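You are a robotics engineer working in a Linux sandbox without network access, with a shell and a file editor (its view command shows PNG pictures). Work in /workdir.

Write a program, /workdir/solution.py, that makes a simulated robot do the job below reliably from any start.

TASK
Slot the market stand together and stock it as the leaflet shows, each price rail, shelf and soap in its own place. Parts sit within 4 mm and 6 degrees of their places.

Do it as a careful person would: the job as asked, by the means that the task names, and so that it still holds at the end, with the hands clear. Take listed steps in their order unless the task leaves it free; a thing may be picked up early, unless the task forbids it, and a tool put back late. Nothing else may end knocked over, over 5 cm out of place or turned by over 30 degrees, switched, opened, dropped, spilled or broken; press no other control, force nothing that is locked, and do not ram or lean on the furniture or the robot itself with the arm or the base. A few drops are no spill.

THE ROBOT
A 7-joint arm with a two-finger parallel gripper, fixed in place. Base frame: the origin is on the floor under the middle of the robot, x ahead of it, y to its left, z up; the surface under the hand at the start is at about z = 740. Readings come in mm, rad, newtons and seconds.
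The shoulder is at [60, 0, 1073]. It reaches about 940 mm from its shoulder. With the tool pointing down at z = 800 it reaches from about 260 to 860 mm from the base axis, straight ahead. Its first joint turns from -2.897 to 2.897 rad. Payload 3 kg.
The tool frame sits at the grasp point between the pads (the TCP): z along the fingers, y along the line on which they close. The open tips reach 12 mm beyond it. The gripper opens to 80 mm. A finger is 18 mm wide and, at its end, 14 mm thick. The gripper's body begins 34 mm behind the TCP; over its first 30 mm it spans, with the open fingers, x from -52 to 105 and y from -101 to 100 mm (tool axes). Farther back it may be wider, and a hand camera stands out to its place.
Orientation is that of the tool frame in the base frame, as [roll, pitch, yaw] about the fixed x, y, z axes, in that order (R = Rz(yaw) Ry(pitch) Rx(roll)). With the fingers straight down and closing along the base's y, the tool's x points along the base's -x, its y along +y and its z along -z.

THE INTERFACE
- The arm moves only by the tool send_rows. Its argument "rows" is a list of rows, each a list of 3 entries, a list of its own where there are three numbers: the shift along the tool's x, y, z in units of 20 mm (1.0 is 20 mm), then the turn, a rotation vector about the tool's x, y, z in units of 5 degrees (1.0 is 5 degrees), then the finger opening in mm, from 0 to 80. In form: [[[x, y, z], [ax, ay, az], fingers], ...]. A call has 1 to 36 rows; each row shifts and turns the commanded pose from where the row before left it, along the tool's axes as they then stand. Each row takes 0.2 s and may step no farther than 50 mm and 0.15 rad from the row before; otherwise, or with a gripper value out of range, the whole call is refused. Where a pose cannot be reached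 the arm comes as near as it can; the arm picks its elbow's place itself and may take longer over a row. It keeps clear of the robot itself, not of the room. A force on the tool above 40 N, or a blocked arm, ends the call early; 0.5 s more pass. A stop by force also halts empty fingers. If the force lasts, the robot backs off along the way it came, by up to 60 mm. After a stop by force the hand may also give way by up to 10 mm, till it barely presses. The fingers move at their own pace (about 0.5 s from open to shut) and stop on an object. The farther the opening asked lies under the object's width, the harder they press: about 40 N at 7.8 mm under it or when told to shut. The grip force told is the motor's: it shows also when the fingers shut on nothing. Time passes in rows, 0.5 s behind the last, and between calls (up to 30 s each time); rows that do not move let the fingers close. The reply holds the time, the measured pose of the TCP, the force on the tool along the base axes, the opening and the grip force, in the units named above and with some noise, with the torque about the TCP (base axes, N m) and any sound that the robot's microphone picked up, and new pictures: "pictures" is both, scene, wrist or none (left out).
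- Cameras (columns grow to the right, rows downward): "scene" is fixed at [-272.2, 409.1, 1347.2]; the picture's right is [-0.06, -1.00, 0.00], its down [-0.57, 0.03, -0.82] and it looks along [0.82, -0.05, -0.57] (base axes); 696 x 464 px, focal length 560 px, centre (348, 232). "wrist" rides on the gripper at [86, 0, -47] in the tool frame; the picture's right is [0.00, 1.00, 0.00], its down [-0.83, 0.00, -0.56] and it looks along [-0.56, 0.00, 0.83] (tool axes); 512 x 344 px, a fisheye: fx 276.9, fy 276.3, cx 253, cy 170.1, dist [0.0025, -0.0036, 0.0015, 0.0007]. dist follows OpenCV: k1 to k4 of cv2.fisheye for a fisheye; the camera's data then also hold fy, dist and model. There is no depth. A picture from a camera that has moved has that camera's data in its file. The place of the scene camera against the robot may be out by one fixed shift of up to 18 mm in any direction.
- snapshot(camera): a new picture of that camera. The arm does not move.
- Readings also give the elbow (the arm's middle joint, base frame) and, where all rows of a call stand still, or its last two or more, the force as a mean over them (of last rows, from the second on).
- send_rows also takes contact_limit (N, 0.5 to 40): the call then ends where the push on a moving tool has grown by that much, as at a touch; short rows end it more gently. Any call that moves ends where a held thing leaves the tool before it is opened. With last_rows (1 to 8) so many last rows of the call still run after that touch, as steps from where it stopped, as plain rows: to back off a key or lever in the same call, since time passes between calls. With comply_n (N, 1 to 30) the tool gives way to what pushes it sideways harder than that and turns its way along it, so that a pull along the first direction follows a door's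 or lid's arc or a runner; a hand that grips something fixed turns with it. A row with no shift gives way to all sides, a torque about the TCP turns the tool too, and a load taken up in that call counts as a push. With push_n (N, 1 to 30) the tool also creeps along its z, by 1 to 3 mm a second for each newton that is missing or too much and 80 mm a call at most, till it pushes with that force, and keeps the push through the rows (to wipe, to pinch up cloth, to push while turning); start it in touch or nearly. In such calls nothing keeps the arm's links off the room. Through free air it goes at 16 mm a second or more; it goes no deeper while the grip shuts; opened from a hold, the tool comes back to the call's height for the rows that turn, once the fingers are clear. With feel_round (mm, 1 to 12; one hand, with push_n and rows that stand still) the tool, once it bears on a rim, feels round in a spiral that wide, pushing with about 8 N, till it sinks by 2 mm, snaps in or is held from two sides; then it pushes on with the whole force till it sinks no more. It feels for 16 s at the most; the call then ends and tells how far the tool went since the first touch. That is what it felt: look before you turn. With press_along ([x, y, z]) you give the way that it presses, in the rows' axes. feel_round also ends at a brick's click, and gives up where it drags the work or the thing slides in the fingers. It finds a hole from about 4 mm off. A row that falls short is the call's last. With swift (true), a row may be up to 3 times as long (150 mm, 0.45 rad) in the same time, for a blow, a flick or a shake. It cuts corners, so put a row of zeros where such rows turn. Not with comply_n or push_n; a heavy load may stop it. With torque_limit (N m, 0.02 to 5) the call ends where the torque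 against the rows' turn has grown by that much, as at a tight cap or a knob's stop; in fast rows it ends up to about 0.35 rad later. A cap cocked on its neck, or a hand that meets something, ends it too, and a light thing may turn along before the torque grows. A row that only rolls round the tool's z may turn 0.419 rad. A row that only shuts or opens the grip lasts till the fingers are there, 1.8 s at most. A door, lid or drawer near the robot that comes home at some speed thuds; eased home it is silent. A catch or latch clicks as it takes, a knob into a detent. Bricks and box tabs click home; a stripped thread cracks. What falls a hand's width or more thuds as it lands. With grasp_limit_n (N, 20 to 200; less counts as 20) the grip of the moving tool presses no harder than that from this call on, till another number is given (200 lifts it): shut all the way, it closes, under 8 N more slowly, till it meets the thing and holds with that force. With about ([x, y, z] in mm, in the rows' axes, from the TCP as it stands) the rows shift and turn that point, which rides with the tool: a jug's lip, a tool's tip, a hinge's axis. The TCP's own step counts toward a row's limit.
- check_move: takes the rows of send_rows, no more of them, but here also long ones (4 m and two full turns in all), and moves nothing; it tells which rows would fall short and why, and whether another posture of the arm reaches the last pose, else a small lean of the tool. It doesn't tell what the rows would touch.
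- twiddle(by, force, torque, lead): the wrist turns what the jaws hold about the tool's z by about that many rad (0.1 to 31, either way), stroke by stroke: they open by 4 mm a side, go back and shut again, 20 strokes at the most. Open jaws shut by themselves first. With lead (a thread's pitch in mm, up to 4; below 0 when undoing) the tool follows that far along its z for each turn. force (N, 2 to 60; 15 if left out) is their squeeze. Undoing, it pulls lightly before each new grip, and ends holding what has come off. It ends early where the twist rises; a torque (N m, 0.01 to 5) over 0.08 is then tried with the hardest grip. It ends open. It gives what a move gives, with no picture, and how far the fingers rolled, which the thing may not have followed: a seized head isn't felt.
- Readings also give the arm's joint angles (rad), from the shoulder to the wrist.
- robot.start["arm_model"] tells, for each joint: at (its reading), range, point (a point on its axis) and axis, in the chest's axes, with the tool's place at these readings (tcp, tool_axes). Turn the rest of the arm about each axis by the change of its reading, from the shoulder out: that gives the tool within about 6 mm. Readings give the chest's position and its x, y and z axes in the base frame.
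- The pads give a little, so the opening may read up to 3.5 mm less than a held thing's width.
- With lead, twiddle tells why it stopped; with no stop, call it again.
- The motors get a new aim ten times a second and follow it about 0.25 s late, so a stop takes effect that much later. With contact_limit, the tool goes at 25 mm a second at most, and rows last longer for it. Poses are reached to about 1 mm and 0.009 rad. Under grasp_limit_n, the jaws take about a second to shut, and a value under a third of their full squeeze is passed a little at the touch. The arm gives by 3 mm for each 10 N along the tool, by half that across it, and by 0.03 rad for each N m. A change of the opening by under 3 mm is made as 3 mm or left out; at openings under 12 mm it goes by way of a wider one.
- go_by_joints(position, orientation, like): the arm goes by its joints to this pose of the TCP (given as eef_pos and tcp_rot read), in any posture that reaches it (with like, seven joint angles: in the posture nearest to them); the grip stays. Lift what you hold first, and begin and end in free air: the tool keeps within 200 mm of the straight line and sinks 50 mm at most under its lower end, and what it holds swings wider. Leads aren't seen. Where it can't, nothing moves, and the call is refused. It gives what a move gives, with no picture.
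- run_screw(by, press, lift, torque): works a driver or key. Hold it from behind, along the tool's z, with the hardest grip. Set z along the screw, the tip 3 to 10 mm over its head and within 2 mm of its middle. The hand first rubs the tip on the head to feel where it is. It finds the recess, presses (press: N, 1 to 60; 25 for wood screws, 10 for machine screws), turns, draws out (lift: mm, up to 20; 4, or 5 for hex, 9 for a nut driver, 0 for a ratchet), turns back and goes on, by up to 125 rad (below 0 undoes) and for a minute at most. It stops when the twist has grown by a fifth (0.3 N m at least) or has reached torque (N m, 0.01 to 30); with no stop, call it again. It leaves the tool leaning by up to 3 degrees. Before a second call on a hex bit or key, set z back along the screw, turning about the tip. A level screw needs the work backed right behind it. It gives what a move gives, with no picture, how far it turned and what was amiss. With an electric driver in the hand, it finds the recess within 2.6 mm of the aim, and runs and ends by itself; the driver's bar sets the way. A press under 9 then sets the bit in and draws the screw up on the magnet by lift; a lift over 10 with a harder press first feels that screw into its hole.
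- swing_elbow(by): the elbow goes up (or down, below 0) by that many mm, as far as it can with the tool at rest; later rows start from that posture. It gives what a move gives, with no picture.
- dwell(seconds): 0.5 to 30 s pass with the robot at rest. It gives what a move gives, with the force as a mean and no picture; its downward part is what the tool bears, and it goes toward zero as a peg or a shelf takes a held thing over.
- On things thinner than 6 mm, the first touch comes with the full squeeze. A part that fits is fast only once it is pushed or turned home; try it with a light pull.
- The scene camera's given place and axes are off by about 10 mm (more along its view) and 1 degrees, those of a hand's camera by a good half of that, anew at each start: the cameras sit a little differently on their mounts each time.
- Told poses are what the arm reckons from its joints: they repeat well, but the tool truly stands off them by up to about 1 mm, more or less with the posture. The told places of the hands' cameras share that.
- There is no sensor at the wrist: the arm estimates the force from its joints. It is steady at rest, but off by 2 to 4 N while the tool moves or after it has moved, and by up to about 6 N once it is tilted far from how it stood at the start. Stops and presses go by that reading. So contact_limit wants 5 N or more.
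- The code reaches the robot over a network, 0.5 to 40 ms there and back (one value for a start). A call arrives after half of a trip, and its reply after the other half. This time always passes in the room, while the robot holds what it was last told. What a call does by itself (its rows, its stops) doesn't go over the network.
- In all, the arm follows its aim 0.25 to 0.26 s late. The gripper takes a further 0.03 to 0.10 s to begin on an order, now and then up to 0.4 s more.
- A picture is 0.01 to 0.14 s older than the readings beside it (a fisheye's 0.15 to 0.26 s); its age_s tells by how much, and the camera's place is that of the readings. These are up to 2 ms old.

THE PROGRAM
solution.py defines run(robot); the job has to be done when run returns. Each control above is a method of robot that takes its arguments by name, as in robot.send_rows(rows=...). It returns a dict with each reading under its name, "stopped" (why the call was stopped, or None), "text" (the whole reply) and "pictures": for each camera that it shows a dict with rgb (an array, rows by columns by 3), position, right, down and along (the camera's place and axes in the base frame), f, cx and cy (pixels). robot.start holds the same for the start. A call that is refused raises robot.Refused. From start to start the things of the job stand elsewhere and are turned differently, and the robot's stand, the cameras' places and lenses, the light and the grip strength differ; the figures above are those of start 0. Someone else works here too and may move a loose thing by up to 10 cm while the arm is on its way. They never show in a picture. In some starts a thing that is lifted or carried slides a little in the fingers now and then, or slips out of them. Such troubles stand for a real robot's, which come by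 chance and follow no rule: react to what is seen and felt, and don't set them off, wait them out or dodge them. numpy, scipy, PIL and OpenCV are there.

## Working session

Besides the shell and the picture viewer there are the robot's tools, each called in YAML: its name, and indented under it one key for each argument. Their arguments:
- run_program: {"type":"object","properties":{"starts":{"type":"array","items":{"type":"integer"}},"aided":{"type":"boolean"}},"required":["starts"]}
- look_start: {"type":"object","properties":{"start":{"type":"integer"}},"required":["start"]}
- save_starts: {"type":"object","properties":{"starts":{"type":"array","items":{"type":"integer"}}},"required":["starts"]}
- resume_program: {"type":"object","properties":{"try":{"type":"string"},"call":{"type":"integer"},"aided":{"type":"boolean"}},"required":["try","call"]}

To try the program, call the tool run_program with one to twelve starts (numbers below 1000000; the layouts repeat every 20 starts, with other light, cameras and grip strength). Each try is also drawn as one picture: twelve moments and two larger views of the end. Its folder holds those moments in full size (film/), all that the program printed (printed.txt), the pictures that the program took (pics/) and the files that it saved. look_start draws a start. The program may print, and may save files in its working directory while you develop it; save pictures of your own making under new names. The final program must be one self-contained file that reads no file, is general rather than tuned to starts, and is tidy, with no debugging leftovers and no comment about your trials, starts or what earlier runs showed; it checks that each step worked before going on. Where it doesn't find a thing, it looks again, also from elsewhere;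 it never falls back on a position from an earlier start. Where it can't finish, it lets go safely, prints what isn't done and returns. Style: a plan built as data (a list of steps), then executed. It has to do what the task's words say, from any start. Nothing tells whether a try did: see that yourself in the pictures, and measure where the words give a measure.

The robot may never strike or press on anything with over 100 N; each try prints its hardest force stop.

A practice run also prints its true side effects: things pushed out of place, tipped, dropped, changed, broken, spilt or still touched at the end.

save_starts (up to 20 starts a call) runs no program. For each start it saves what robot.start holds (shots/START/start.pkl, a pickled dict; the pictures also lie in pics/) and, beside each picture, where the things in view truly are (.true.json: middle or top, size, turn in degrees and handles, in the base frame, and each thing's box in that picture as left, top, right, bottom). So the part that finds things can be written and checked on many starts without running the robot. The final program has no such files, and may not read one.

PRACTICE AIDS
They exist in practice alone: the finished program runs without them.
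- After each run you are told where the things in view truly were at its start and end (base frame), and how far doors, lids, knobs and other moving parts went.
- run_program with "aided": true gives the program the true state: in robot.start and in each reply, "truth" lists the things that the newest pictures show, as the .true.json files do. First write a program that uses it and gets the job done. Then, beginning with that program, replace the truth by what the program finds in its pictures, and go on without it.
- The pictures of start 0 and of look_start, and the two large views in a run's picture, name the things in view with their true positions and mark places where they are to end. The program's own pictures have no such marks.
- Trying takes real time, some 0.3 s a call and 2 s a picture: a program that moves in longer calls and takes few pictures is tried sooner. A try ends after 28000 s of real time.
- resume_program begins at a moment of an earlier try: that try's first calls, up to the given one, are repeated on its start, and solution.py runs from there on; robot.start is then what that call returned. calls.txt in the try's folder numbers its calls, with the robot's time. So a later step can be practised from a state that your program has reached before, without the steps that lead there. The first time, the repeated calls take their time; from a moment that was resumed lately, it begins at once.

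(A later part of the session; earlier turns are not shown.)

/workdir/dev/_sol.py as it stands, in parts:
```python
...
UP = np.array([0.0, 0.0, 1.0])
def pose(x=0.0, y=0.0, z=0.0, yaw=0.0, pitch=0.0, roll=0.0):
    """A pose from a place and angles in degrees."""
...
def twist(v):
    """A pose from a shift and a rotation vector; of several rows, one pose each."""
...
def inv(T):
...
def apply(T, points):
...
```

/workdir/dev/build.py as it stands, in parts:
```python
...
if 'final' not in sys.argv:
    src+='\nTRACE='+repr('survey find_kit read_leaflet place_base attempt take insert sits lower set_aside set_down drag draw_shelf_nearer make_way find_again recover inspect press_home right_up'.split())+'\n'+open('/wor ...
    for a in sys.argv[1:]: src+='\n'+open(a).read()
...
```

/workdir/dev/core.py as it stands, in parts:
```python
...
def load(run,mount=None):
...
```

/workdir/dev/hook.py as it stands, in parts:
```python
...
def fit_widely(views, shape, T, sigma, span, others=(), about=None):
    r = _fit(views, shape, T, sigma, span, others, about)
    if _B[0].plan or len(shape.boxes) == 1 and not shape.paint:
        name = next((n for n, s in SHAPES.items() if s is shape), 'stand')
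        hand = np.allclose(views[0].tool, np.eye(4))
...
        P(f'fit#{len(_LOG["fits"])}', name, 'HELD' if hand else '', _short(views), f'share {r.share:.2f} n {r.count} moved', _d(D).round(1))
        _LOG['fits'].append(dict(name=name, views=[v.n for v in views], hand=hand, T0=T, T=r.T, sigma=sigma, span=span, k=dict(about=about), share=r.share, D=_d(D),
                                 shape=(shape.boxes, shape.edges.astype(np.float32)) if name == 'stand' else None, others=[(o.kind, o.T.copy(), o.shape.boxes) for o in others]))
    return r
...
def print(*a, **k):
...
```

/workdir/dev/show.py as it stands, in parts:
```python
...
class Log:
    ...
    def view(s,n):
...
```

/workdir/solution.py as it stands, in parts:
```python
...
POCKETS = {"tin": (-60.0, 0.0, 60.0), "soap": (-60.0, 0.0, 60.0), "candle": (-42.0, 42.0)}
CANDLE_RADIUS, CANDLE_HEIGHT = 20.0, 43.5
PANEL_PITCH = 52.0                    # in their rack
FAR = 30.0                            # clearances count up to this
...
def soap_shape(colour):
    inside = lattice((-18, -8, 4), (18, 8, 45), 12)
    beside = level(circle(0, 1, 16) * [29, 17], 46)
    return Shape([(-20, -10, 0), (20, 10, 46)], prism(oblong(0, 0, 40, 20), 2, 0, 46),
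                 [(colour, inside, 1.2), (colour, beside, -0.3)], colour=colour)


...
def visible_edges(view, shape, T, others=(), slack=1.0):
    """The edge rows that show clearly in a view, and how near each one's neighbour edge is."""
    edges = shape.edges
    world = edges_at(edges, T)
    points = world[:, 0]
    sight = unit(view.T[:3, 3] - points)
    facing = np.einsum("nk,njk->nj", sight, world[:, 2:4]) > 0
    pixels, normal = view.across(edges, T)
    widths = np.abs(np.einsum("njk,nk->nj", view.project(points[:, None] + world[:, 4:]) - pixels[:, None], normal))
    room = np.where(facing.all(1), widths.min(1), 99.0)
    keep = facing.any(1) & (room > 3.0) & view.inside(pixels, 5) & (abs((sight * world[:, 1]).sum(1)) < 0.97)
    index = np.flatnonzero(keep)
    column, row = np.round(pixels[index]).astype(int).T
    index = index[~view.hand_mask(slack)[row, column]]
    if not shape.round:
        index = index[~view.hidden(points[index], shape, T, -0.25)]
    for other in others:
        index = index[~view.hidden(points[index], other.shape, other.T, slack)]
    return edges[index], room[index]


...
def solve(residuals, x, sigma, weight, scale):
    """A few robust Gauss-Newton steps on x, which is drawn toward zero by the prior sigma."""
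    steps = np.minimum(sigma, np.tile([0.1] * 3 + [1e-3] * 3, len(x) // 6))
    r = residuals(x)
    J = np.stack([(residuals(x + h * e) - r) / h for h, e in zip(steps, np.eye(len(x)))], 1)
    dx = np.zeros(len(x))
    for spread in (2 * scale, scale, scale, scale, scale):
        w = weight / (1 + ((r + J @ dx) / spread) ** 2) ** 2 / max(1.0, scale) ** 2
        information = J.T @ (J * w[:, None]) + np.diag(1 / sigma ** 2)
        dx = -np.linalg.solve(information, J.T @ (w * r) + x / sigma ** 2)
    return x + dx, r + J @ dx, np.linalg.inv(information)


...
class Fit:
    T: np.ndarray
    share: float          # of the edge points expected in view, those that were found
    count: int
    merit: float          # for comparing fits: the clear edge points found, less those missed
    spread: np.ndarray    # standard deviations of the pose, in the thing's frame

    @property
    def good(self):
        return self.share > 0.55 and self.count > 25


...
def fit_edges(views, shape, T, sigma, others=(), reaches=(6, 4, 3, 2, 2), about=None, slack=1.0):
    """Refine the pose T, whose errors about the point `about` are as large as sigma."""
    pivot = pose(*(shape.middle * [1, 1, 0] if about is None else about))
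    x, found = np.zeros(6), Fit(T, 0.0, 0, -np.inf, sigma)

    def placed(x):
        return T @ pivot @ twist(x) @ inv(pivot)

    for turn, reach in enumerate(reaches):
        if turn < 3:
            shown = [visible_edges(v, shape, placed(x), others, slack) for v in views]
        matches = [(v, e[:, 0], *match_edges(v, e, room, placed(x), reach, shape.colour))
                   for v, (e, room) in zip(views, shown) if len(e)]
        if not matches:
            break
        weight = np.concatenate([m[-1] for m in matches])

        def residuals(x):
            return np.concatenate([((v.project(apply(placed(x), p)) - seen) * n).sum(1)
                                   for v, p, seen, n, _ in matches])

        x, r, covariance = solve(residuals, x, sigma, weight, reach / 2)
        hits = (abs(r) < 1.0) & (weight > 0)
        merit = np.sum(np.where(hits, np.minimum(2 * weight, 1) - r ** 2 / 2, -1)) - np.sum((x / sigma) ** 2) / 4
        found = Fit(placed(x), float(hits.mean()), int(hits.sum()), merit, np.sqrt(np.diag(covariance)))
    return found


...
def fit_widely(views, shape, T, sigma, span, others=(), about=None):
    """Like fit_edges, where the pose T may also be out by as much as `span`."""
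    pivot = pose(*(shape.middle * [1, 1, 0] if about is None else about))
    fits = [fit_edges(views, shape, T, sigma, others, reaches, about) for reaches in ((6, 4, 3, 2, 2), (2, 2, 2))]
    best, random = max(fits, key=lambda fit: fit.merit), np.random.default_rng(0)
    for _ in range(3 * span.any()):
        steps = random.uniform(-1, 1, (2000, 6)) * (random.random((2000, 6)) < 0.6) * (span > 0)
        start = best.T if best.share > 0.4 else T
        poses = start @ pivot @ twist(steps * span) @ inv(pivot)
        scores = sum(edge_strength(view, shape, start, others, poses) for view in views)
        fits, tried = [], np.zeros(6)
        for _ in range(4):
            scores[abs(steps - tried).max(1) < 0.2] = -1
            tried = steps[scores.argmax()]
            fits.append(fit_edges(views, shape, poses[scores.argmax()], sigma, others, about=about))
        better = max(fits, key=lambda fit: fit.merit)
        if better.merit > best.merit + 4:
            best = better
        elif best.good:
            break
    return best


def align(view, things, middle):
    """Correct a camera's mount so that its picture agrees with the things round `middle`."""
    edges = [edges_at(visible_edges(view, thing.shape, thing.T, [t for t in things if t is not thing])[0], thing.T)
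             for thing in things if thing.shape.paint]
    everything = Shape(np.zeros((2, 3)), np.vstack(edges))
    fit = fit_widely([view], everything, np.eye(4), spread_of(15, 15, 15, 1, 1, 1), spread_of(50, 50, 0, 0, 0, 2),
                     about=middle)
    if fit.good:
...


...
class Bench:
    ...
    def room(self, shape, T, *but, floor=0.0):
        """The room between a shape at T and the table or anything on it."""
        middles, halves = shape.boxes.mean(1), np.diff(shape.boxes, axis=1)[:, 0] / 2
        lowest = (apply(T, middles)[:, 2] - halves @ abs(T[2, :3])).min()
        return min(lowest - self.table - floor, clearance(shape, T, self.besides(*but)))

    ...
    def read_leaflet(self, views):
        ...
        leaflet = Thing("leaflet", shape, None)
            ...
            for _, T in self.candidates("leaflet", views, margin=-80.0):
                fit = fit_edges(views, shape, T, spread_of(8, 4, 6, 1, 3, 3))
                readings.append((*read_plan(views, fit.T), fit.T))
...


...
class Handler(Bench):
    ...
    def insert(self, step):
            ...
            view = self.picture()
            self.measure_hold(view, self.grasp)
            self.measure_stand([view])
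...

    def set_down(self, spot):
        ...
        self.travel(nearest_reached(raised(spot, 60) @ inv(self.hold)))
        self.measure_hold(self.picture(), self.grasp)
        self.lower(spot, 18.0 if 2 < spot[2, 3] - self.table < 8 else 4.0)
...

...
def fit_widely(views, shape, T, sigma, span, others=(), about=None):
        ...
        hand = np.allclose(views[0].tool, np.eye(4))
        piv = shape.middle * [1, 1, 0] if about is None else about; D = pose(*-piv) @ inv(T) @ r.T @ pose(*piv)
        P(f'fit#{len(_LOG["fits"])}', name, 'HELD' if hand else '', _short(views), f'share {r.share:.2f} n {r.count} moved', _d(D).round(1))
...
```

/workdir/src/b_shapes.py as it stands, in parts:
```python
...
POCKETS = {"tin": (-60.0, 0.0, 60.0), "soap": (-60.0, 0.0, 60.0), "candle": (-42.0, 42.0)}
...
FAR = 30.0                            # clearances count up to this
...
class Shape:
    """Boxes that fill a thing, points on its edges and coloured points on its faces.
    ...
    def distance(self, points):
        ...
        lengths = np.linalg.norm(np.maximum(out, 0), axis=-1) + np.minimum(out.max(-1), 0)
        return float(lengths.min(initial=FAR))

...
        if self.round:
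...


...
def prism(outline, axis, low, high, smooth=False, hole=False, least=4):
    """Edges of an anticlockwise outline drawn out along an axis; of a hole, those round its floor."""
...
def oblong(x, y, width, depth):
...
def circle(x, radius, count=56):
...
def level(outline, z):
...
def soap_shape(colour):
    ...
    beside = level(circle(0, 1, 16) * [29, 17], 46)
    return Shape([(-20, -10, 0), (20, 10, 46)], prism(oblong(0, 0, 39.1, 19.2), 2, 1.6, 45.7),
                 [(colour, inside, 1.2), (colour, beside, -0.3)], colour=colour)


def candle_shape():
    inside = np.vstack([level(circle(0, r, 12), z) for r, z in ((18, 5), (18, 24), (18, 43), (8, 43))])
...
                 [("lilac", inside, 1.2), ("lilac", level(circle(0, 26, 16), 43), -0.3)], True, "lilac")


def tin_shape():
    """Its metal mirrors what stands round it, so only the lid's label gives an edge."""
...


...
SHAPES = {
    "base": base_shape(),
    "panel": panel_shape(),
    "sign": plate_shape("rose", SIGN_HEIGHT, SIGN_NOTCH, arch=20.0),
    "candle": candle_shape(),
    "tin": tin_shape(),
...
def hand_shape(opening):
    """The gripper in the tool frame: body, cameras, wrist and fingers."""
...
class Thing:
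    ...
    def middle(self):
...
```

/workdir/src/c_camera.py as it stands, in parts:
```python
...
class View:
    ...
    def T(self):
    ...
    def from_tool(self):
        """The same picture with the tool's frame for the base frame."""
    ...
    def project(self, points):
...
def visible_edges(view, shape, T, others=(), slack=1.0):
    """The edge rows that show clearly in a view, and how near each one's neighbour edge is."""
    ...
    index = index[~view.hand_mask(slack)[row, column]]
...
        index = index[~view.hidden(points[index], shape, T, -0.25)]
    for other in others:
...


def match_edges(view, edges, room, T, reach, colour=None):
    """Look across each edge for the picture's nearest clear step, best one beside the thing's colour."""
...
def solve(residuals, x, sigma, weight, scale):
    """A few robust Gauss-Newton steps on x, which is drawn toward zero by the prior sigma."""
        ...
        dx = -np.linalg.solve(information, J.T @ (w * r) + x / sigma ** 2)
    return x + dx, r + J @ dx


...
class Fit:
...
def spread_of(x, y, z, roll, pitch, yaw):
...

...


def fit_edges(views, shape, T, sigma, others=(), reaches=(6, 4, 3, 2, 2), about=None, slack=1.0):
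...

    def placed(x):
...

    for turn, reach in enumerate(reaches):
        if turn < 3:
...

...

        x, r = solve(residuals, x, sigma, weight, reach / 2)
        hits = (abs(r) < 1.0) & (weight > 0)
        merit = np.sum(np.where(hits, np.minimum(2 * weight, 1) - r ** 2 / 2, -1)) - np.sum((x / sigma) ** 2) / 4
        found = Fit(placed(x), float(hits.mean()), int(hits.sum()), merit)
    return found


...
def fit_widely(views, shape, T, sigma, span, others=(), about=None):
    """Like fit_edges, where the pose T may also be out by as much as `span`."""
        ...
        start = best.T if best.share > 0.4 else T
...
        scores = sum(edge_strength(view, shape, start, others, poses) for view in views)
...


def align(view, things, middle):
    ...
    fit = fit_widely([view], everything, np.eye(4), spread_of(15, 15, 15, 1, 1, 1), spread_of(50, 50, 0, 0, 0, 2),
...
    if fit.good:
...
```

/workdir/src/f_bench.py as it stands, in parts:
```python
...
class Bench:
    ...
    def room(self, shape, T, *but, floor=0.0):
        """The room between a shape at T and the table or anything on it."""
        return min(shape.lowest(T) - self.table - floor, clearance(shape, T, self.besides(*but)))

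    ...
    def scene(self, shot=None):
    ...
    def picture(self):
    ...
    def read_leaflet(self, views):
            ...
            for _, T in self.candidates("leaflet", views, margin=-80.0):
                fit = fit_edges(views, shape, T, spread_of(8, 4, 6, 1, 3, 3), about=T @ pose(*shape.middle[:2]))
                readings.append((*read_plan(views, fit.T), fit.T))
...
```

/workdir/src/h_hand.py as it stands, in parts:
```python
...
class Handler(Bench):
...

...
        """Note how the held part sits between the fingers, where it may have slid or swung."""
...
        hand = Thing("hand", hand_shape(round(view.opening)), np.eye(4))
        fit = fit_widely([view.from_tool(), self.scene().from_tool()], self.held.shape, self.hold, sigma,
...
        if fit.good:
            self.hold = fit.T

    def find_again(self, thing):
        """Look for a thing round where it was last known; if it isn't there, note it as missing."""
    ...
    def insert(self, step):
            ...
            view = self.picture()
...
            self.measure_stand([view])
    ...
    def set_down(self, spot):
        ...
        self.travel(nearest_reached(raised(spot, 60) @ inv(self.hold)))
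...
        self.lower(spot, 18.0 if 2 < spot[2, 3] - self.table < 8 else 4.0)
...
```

View /workdir/v/show.png

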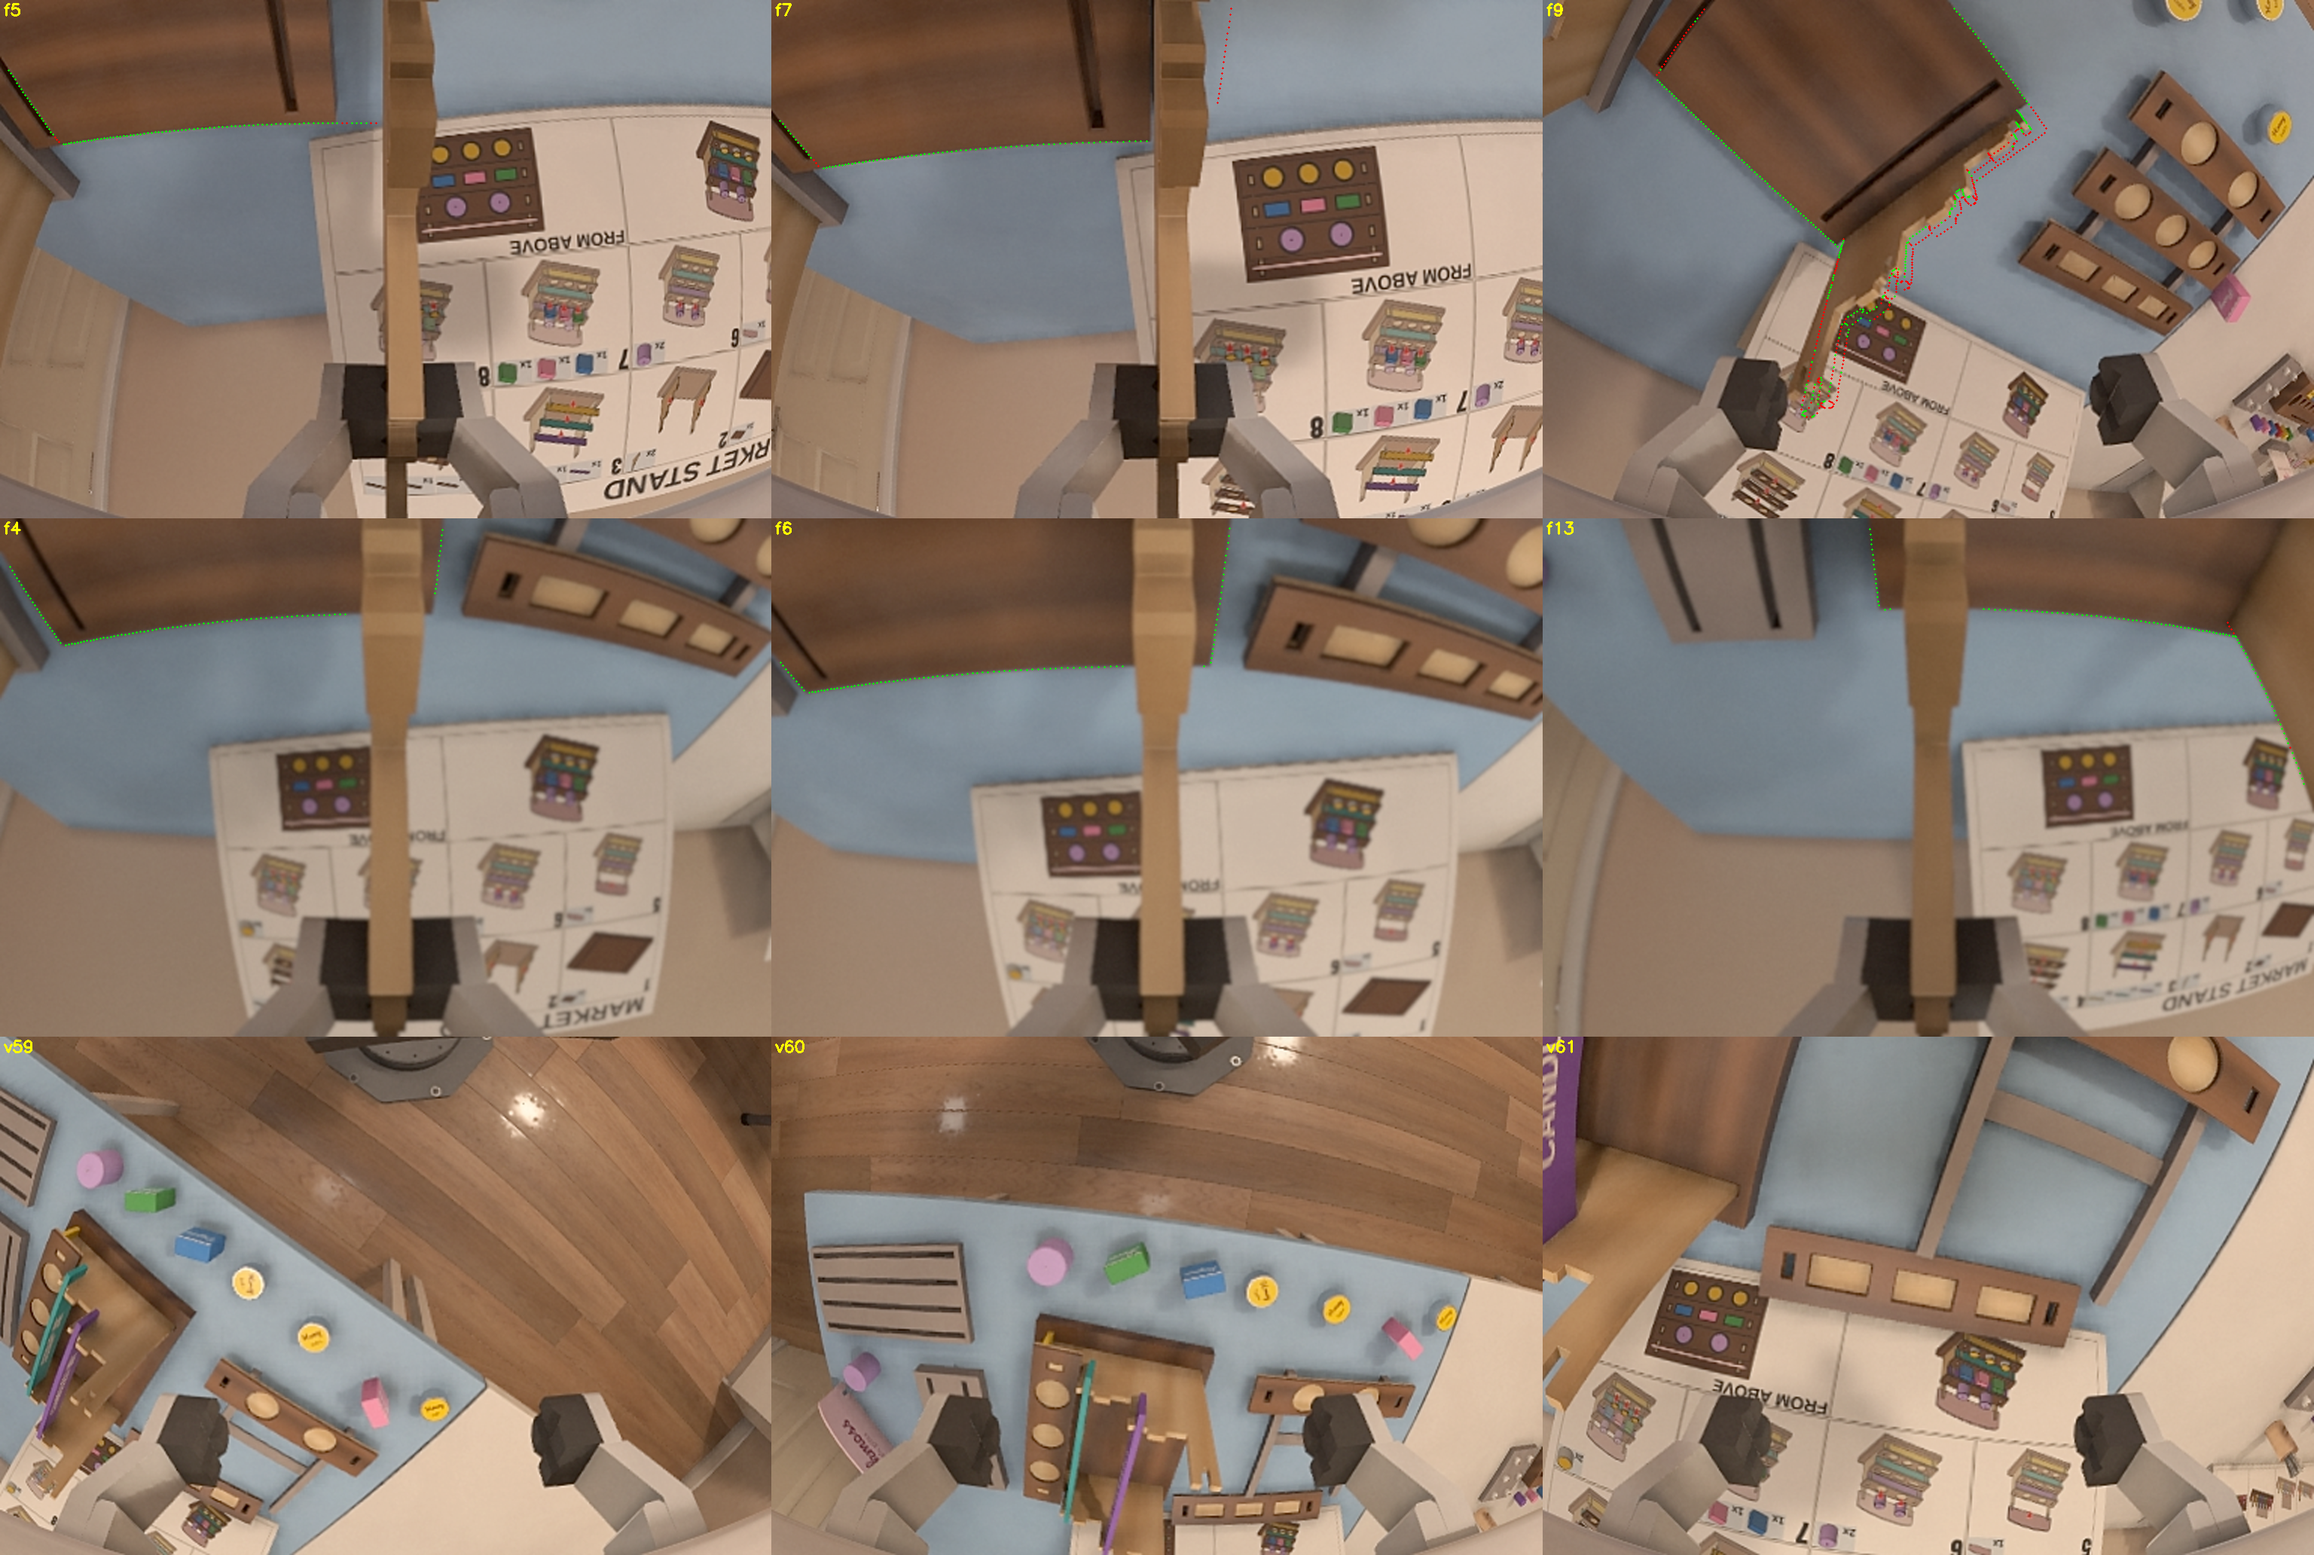

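```bash
cd /workdir
cat > dev/ed.py <<'E'
def sub(f,a,b,n=1):
    f='/workdir/'+f; s=open(f).read(); assert s.count(a)>=1,(f,a); open(f,'w').write(s.replace(a,b,n))
def cut(f,a,b,new):
    """replace from the start of a up to (not including) b; b None = end of file"""
    f='/workdir/'+f; s=open(f).read(); i=s.index(a); j=len(s) if b is None else s.index(b,i+1); open(f,'w').write(s[:i]+new+s[j:])
E
cd dev; python - <<'E'
from ed import *
f='src/c_camera.py'
cut(f,'def fit_edges(','    for turn, reach in','''def pivot_of(shape, T):
    """An upright frame in the middle of a thing, square to it."""
    x, y, _ = T[:3, np.argmin(abs(T[2, :2]))]
    return pose(*apply(T, shape.middle), np.degrees(np.arctan2(y, x)))


def fit_edges(views, shape, T, sigma, others=(), reaches=(6, 4, 3, 2, 2), about=None, slack=1.0):
    """Refine the pose T, whose errors in the frame `about` are as large as sigma."""
    about = pivot_of(shape, T) if about is None else about
    x, found, local = np.zeros(6), Fit(T, 0.0, 0, -np.inf), inv(about) @ T

    def placed(x):
        return about @ twist(x) @ local

''')
sub(f,'x, r, covariance = solve(','x, r = solve(')
sub(f,', merit, np.sqrt(np.diag(covariance)))',', merit)')
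sub(f,'    return x + dx, r + J @ dx, np.linalg.inv(information)','    return x + dx, r + J @ dx')
sub(f,'''    spread: np.ndarray    # standard deviations of the pose, in the thing's frame
''','')
sub(f,'''    pivot = pose(*(shape.middle * [1, 1, 0] if about is None else about))
    fits =''','''    about = pivot_of(shape, T) if about is None else about
    fits =''')
sub(f,'poses = start @ pivot @ twist(steps * span) @ inv(pivot)','poses = about @ twist(steps * span) @ inv(about) @ start')
sub(f,'about=middle)','about=pose(*middle))')
sub('src/f_bench.py','spread_of(8, 4, 6, 1, 3, 3))','spread_of(8, 4, 6, 1, 3, 3), about=T @ pose(*shape.middle[:2]))')
f='src/b_shapes.py'
sub(f,'prism(oblong(0, 0, 40, 20), 2, 0, 46),','prism(oblong(0, 0, 39.1, 19.2), 2, 1.6, 45.7),')
sub(f,'Shape([(-20, -10, 0), (20, 10, 46)],','Shape([(-19.7, -9.7, 1.4), (19.7, 9.7, 45.8)],')
sub(f,'CANDLE_RADIUS, CANDLE_HEIGHT = 20.0, 43.5\n','')
cut(f,'def candle_shape','def tin_shape','''def candle_shape():
    inside = np.vstack([level(circle(0, r, 12), z) for r, z in ((18, 5), (18, 24), (18, 43), (8, 43))])
    return Shape([(-20, -20, 0), (20, 20, 43.5)], prism(circle(0, 19.8), 2, 2.3, 43.2, smooth=True),
                 [("lilac", inside, 1.2), ("lilac", level(circle(0, 26, 16), 43), -0.3)], True, "lilac")


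''')
sub(f,'''        return float(lengths.min(initial=FAR))
''','''        return float(lengths.min(initial=FAR))

    def lowest(self, T):
        """The height of its lowest point at the pose T."""
        halves = np.diff(self.boxes, axis=1)[:, 0] / 2
        drops = halves @ abs(T[2, :3])
        if self.round:
            drops = halves[:, 0] * np.linalg.norm(T[2, :2]) + halves[:, 2] * abs(T[2, 2])
        return float((apply(T, self.boxes.mean(1))[:, 2] - drops).min())
''')
sub(f,'Shape([(-19.7, -9.7, 1.4), (19.7, 9.7, 45.8)],','Shape([(-20, -10, 0), (20, 10, 46)],')
sub('src/f_bench.py','''        middles, halves = shape.boxes.mean(1), np.diff(shape.boxes, axis=1)[:, 0] / 2
        lowest = (apply(T, middles)[:, 2] - halves @ abs(T[2, :3])).min()
        return min(lowest - self.table''','''        return min(shape.lowest(T) - self.table''')
sub('src/c_camera.py','    if not shape.round:\n','    if len(shape.boxes) > 1:\n')
f='src/h_hand.py'
cut(f,'    def measure_hold','    def find_again','''    def measure_hold(self, view):
        """Note how the held part sits between the fingers, where it may have slid or swung."""
        sigma = spread_of(1.5, 0.3, 1.5, 1.0 if self.held.family == "shelf" else 0.2, 1.5, 0.2)
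        hand = Thing("hand", hand_shape(round(view.opening)), np.eye(4))
        fit = fit_widely([view.from_tool(), self.scene().from_tool()], self.held.shape, self.hold, sigma,
                         spread_of(12, 0, 12, 0, 10, 0), [hand], np.eye(4))
        if fit.good:
            self.hold = fit.T

''')
sub(f,'self.measure_hold(view, self.grasp)','self.measure_hold(view)')
sub(f,'self.measure_hold(self.picture(), self.grasp)','self.measure_hold(self.picture())')
sub('dev/hook.py',"piv = shape.middle * [1, 1, 0] if about is None else about; D = pose(*-piv) @ inv(T) @ r.T @ pose(*piv)","piv = pivot_of(shape, T) if about is None else about; D = inv(piv) @ r.T @ inv(T) @ piv")
E
cat > t27.py <<'E'
from state import *
import collections
S=collections.defaultdict(list)
for d in sorted(glob.glob('/workdir/runs/011*')):
    L=pickle.load(open(d+'/log.pkl','rb'))
    for f in L['fits']:
        if f['name']=='stand' and abs(f['sigma'][0]-2.4)<1e-6: S[d[-2:]].append(f['share'])
for k,v in S.items(): print(k,len(v),np.sort(v)[:7].round(2),np.median(v).round(2))
E
python t27.py
```

```text
20 36 [0.77 0.78 0.78 0.78 0.79 0.8  0.88] 0.93
21 15 [0.85 0.89 0.9  0.92 0.93 0.93 0.93] 0.93
22 36 [0.67 0.67 0.71 0.74 0.74 0.77 0.79] 0.89
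23 18 [0.89 0.92 0.94 0.94 0.95 0.95 0.95] 0.96
24 69 [0.75 0.75 0.75 0.77 0.77 0.78 0.78] 0.86
26 42 [0.74 0.74 0.76 0.77 0.77 0.79 0.8 ] 0.92
27 38 [0.73 0.74 0.74 0.76 0.8  0.81 0.84] 0.9
28 21 [0.05 0.52 0.56 0.59 0.72 0.88 0.91] 0.93
29 7 [0.02 0.47 0.59 0.8  0.83 0.83 0.97] 0.8
30 38 [0.78 0.8  0.8  0.8  0.81 0.82 0.87] 0.93
31 39 [0.74 0.75 0.77 0.77 0.78 0.79 0.79] 0.9
32 39 [0.74 0.74 0.75 0.78 0.84 0.85 0.85] 0.92
```

```bash
cd /workdir; grep "stand" runs/011_start22/trace.txt | tail -22 | cut -c1-90 | awk '$7<0.8' ; sed -i 's/about=None/about=None/' dev/show.py; python dev/show.py 011_start22 f99 f117 f103 f121 c=2 s=2
```

```text
[471 629s]   fit#96 stand  [v81] share 0.74 n 642 moved [-1.   0.3  0.4  0.  -0.  -0.1]
[471 629s]   fit#97 stand  [v81] share 0.74 n 642 moved [-1.   0.3  0.4  0.  -0.  -0.1]
[475 632s]   fit#99 stand  [v83] share 0.67 n 427 moved [ 0.4 -0.3  1.1  0.   0.1  0.1]
[475 632s]   fit#100 stand  [v83] share 0.68 n 434 moved [ 0.3 -0.4  1.2 -0.   0.1  0.2]
[475 632s]   fit#101 stand  [v83] share 0.65 n 169 moved [-0.9  0.8  0.7  0.   0.  -0. ]
[512 677s]   fit#107 stand  [v88] share 0.67 n 532 moved [-0.5  0.3  0.5  0.1 -0.   0.1]
[512 677s]   fit#108 stand  [v88] share 0.69 n 547 moved [-0.6  0.4  0.6  0.1 -0.   0. ]
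[516 681s]   fit#110 stand  [v90] share 0.71 n 396 moved [ 0.2 -0.3  0.7 -0.   0.   0.1]
[516 681s]   fit#111 stand  [v90] share 0.72 n 401 moved [ 0.1 -0.4  0.8 -0.   0.1  0.1]
[516 681s]   fit#112 stand  [v90] share 0.62 n 110 moved [-0.1  0.8  0.4  0.  -0.  -0.1]
[553 727s]   fit#118 stand  [v95] share 0.77 n 899 moved [-0.9  0.1  0.9 -0.   0.  -0.1]
[557 730s]   fit#120 stand  [v97] share 0.79 n 647 moved [ 0.3 -0.   0.9  0.1 -0.  -0.1]
[557 730s]   fit#121 stand  [v97] share 0.74 n 208 moved [0.5 0.2 0.5 0.  0.  0.1]
[572 762s]  fit#122 stand  [v99] share 0.74 n 1363 moved [ 2.3 -3.8 -0.2  0.2  0.   1. ]
[572 762s]  fit#123 stand  [v99] share 0.74 n 1361 moved [ 2.3 -3.8 -0.2  0.2  0.   1. ]
```

View /workdir/v/show.png

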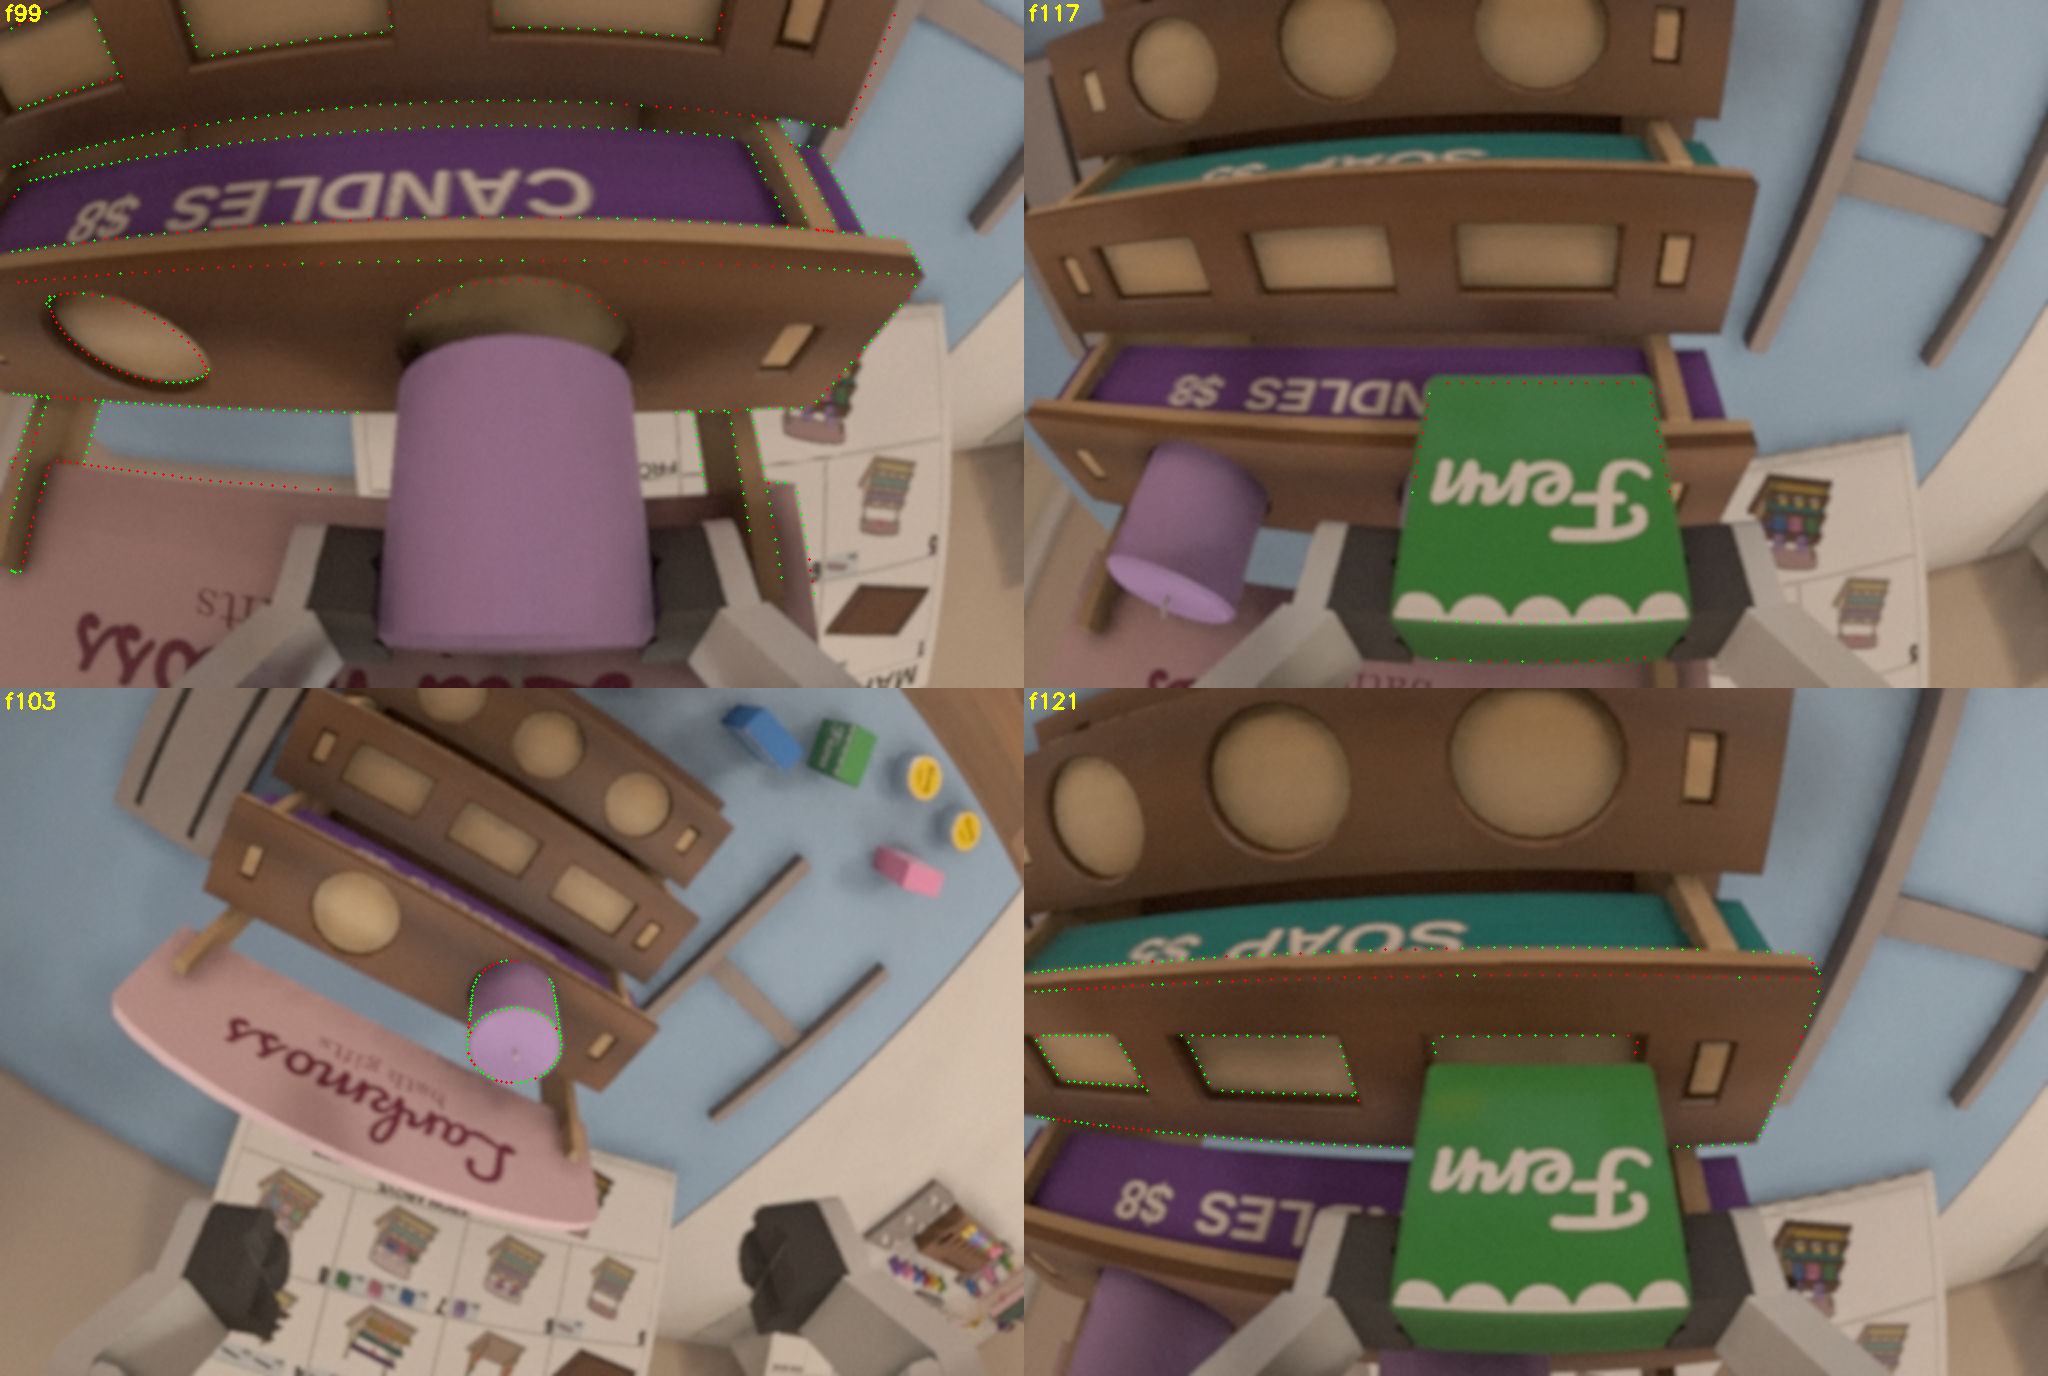

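```bash
cd /workdir/dev; cat > t28.py <<'E'
from state import *
from scipy.optimize import least_squares
def make(ware,p):
    w,d,lay,a,b,rim,fl=p
    out=prism(oblong(0,0,w,d),2,0,9); top=out[:,2,2]>0.5; side=out[top].copy()
    out[top,4:]=0; side[:,0,2]=lay; side[:,2]=side[:,3]; side[:,4]=4*UP; side[:,5]=-5*UP
    out[out[:,2,2]<-0.5,5]=5*UP
    pk=[oblong(x,0,a,b) if ware=='soap' else circle(x,a) for x in POCKETS[ware]]
    return np.vstack([out,side]+[prism(q,2,fl,rim,hole=True) for q in pk])
for ware,p0 in (('soap',[229.9,49.9,5,41.6,21.8,8.3,5]),('candle',[229.9,49.9,5,20.8,20,8.3,5]),('tin',[229.9,49.9,5,18.8,20,8.3,5])):
  for run in ('011_start32','011_start22','011_start26','011_start30'):
    G=Log(run); kind=ware+' shelf'; shape=SHAPES[kind]; V=[]
    for n,f in enumerate(G.L['fits']):
        if f['name']==kind and len(f['views'])==2 and not f['hand']:
            f,_,views,others=G.fit(n); V.append((views,f['T'],others)); break
    for n,f in enumerate(G.L['fits']):
        if f['name']=='stand' and f['sigma'][0]==1 and len(f['shape'][0])==len(shape.boxes) and abs(f['shape'][0][:,:,0].max()-115)<.1 and len(V)<3:
            f,sh,views,others=G.fit(n); lo=sh.low
            if abs(lo[2]-{'tin':56,'soap':96,'candle':136}[ware])<1: V.append((views,f['T']@pose(0,lo[1]+25,lo[2]),others))
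    x=np.r_[p0,np.zeros(6*len(V))].astype(float)
    for it in range(3):
        E=make(ware,x[:7]); sh=Shape(shape.boxes,E); M=[]
        for j,(views,T,others) in enumerate(V):
            Tx=T@twist(x[7+6*j:13+6*j])
            for v in views:
                sh.edges=E; e,room=visible_edges(v,Shape(shape.boxes[:1]*[1,1,.9],E),Tx,others)
                idx=cKDTree(E.reshape(len(E),-1)).query(e.reshape(len(e),-1))[1]
                M.append((j,T,v,idx,*match_edges(v,e,room,Tx,3)))
        x0=x.copy(); D=[]
        for i in range(7):
            q=x[:7].copy(); q[i]-=1e-3; Q=make(ware,q); D.append((E[:,0]-Q[:,0])/1e-3 if len(Q)==len(E) else 0*E[:,0])
        def res(x):
            Pp=E[:,0]+np.tensordot(x[:7]-x0[:7],np.array(D),1)
            return np.concatenate([((v.project(apply(T@twist(x[7+6*j:13+6*j]),Pp[idx]))-seen)*nn).sum(1)*w for j,T,v,idx,seen,nn,w in M]+[(x-x0)[:7]*0.1,x[7:]*np.tile([.1,.1,1,300,300,10],len(V))])
        x=least_squares(res,x,loss='soft_l1',f_scale=0.4).x
    print(ware,run[-2:],len(V),x[:7],'med',np.median(abs(res(x))).round(2),(abs(res(x))<1).mean().round(2))
E
python t28.py
```

```text
soap 32 3 [230.02  49.91   4.38  41.84  21.59   8.57   4.33] med 0.14 0.96
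soap 22 2 [230.27  49.96   4.84  41.56  21.5    8.62   4.82] med 0.14 0.97
soap 26 3 [230.37  50.12   4.47  41.77  21.68   8.54   4.42] med 0.13 0.97
soap 30 2 [229.95  50.07   4.53  41.81  21.64   8.65   4.47] med 0.16 0.98
candle 32 3 [230.01  50.19   4.05  20.69  20.     8.16   4.03] med 0.17 0.97
candle 22 3 [230.34  49.84   4.27  20.41  20.     8.03   4.56] med 0.13 0.95
candle 26 3 [229.32  49.95   4.1   20.54  20.     8.14   4.17] med 0.14 0.99
candle 30 3 [229.44  50.01   4.22  20.48  20.     8.03   4.44] med 0.13 0.96
tin 32 1 [230.49  50.23   5.    18.69  20.     8.14   4.15] med 0.16 0.99
tin 22 1 [228.89  49.97   5.    18.55  20.     7.65   4.3 ] med 0.16 0.99
tin 26 1 [229.3   50.1    5.    18.63  20.     7.99   4.2 ] med 0.13 0.99
tin 30 1 [229.8   49.92   5.    18.49  20.     7.57   4.34] med 0.15 0.99
```

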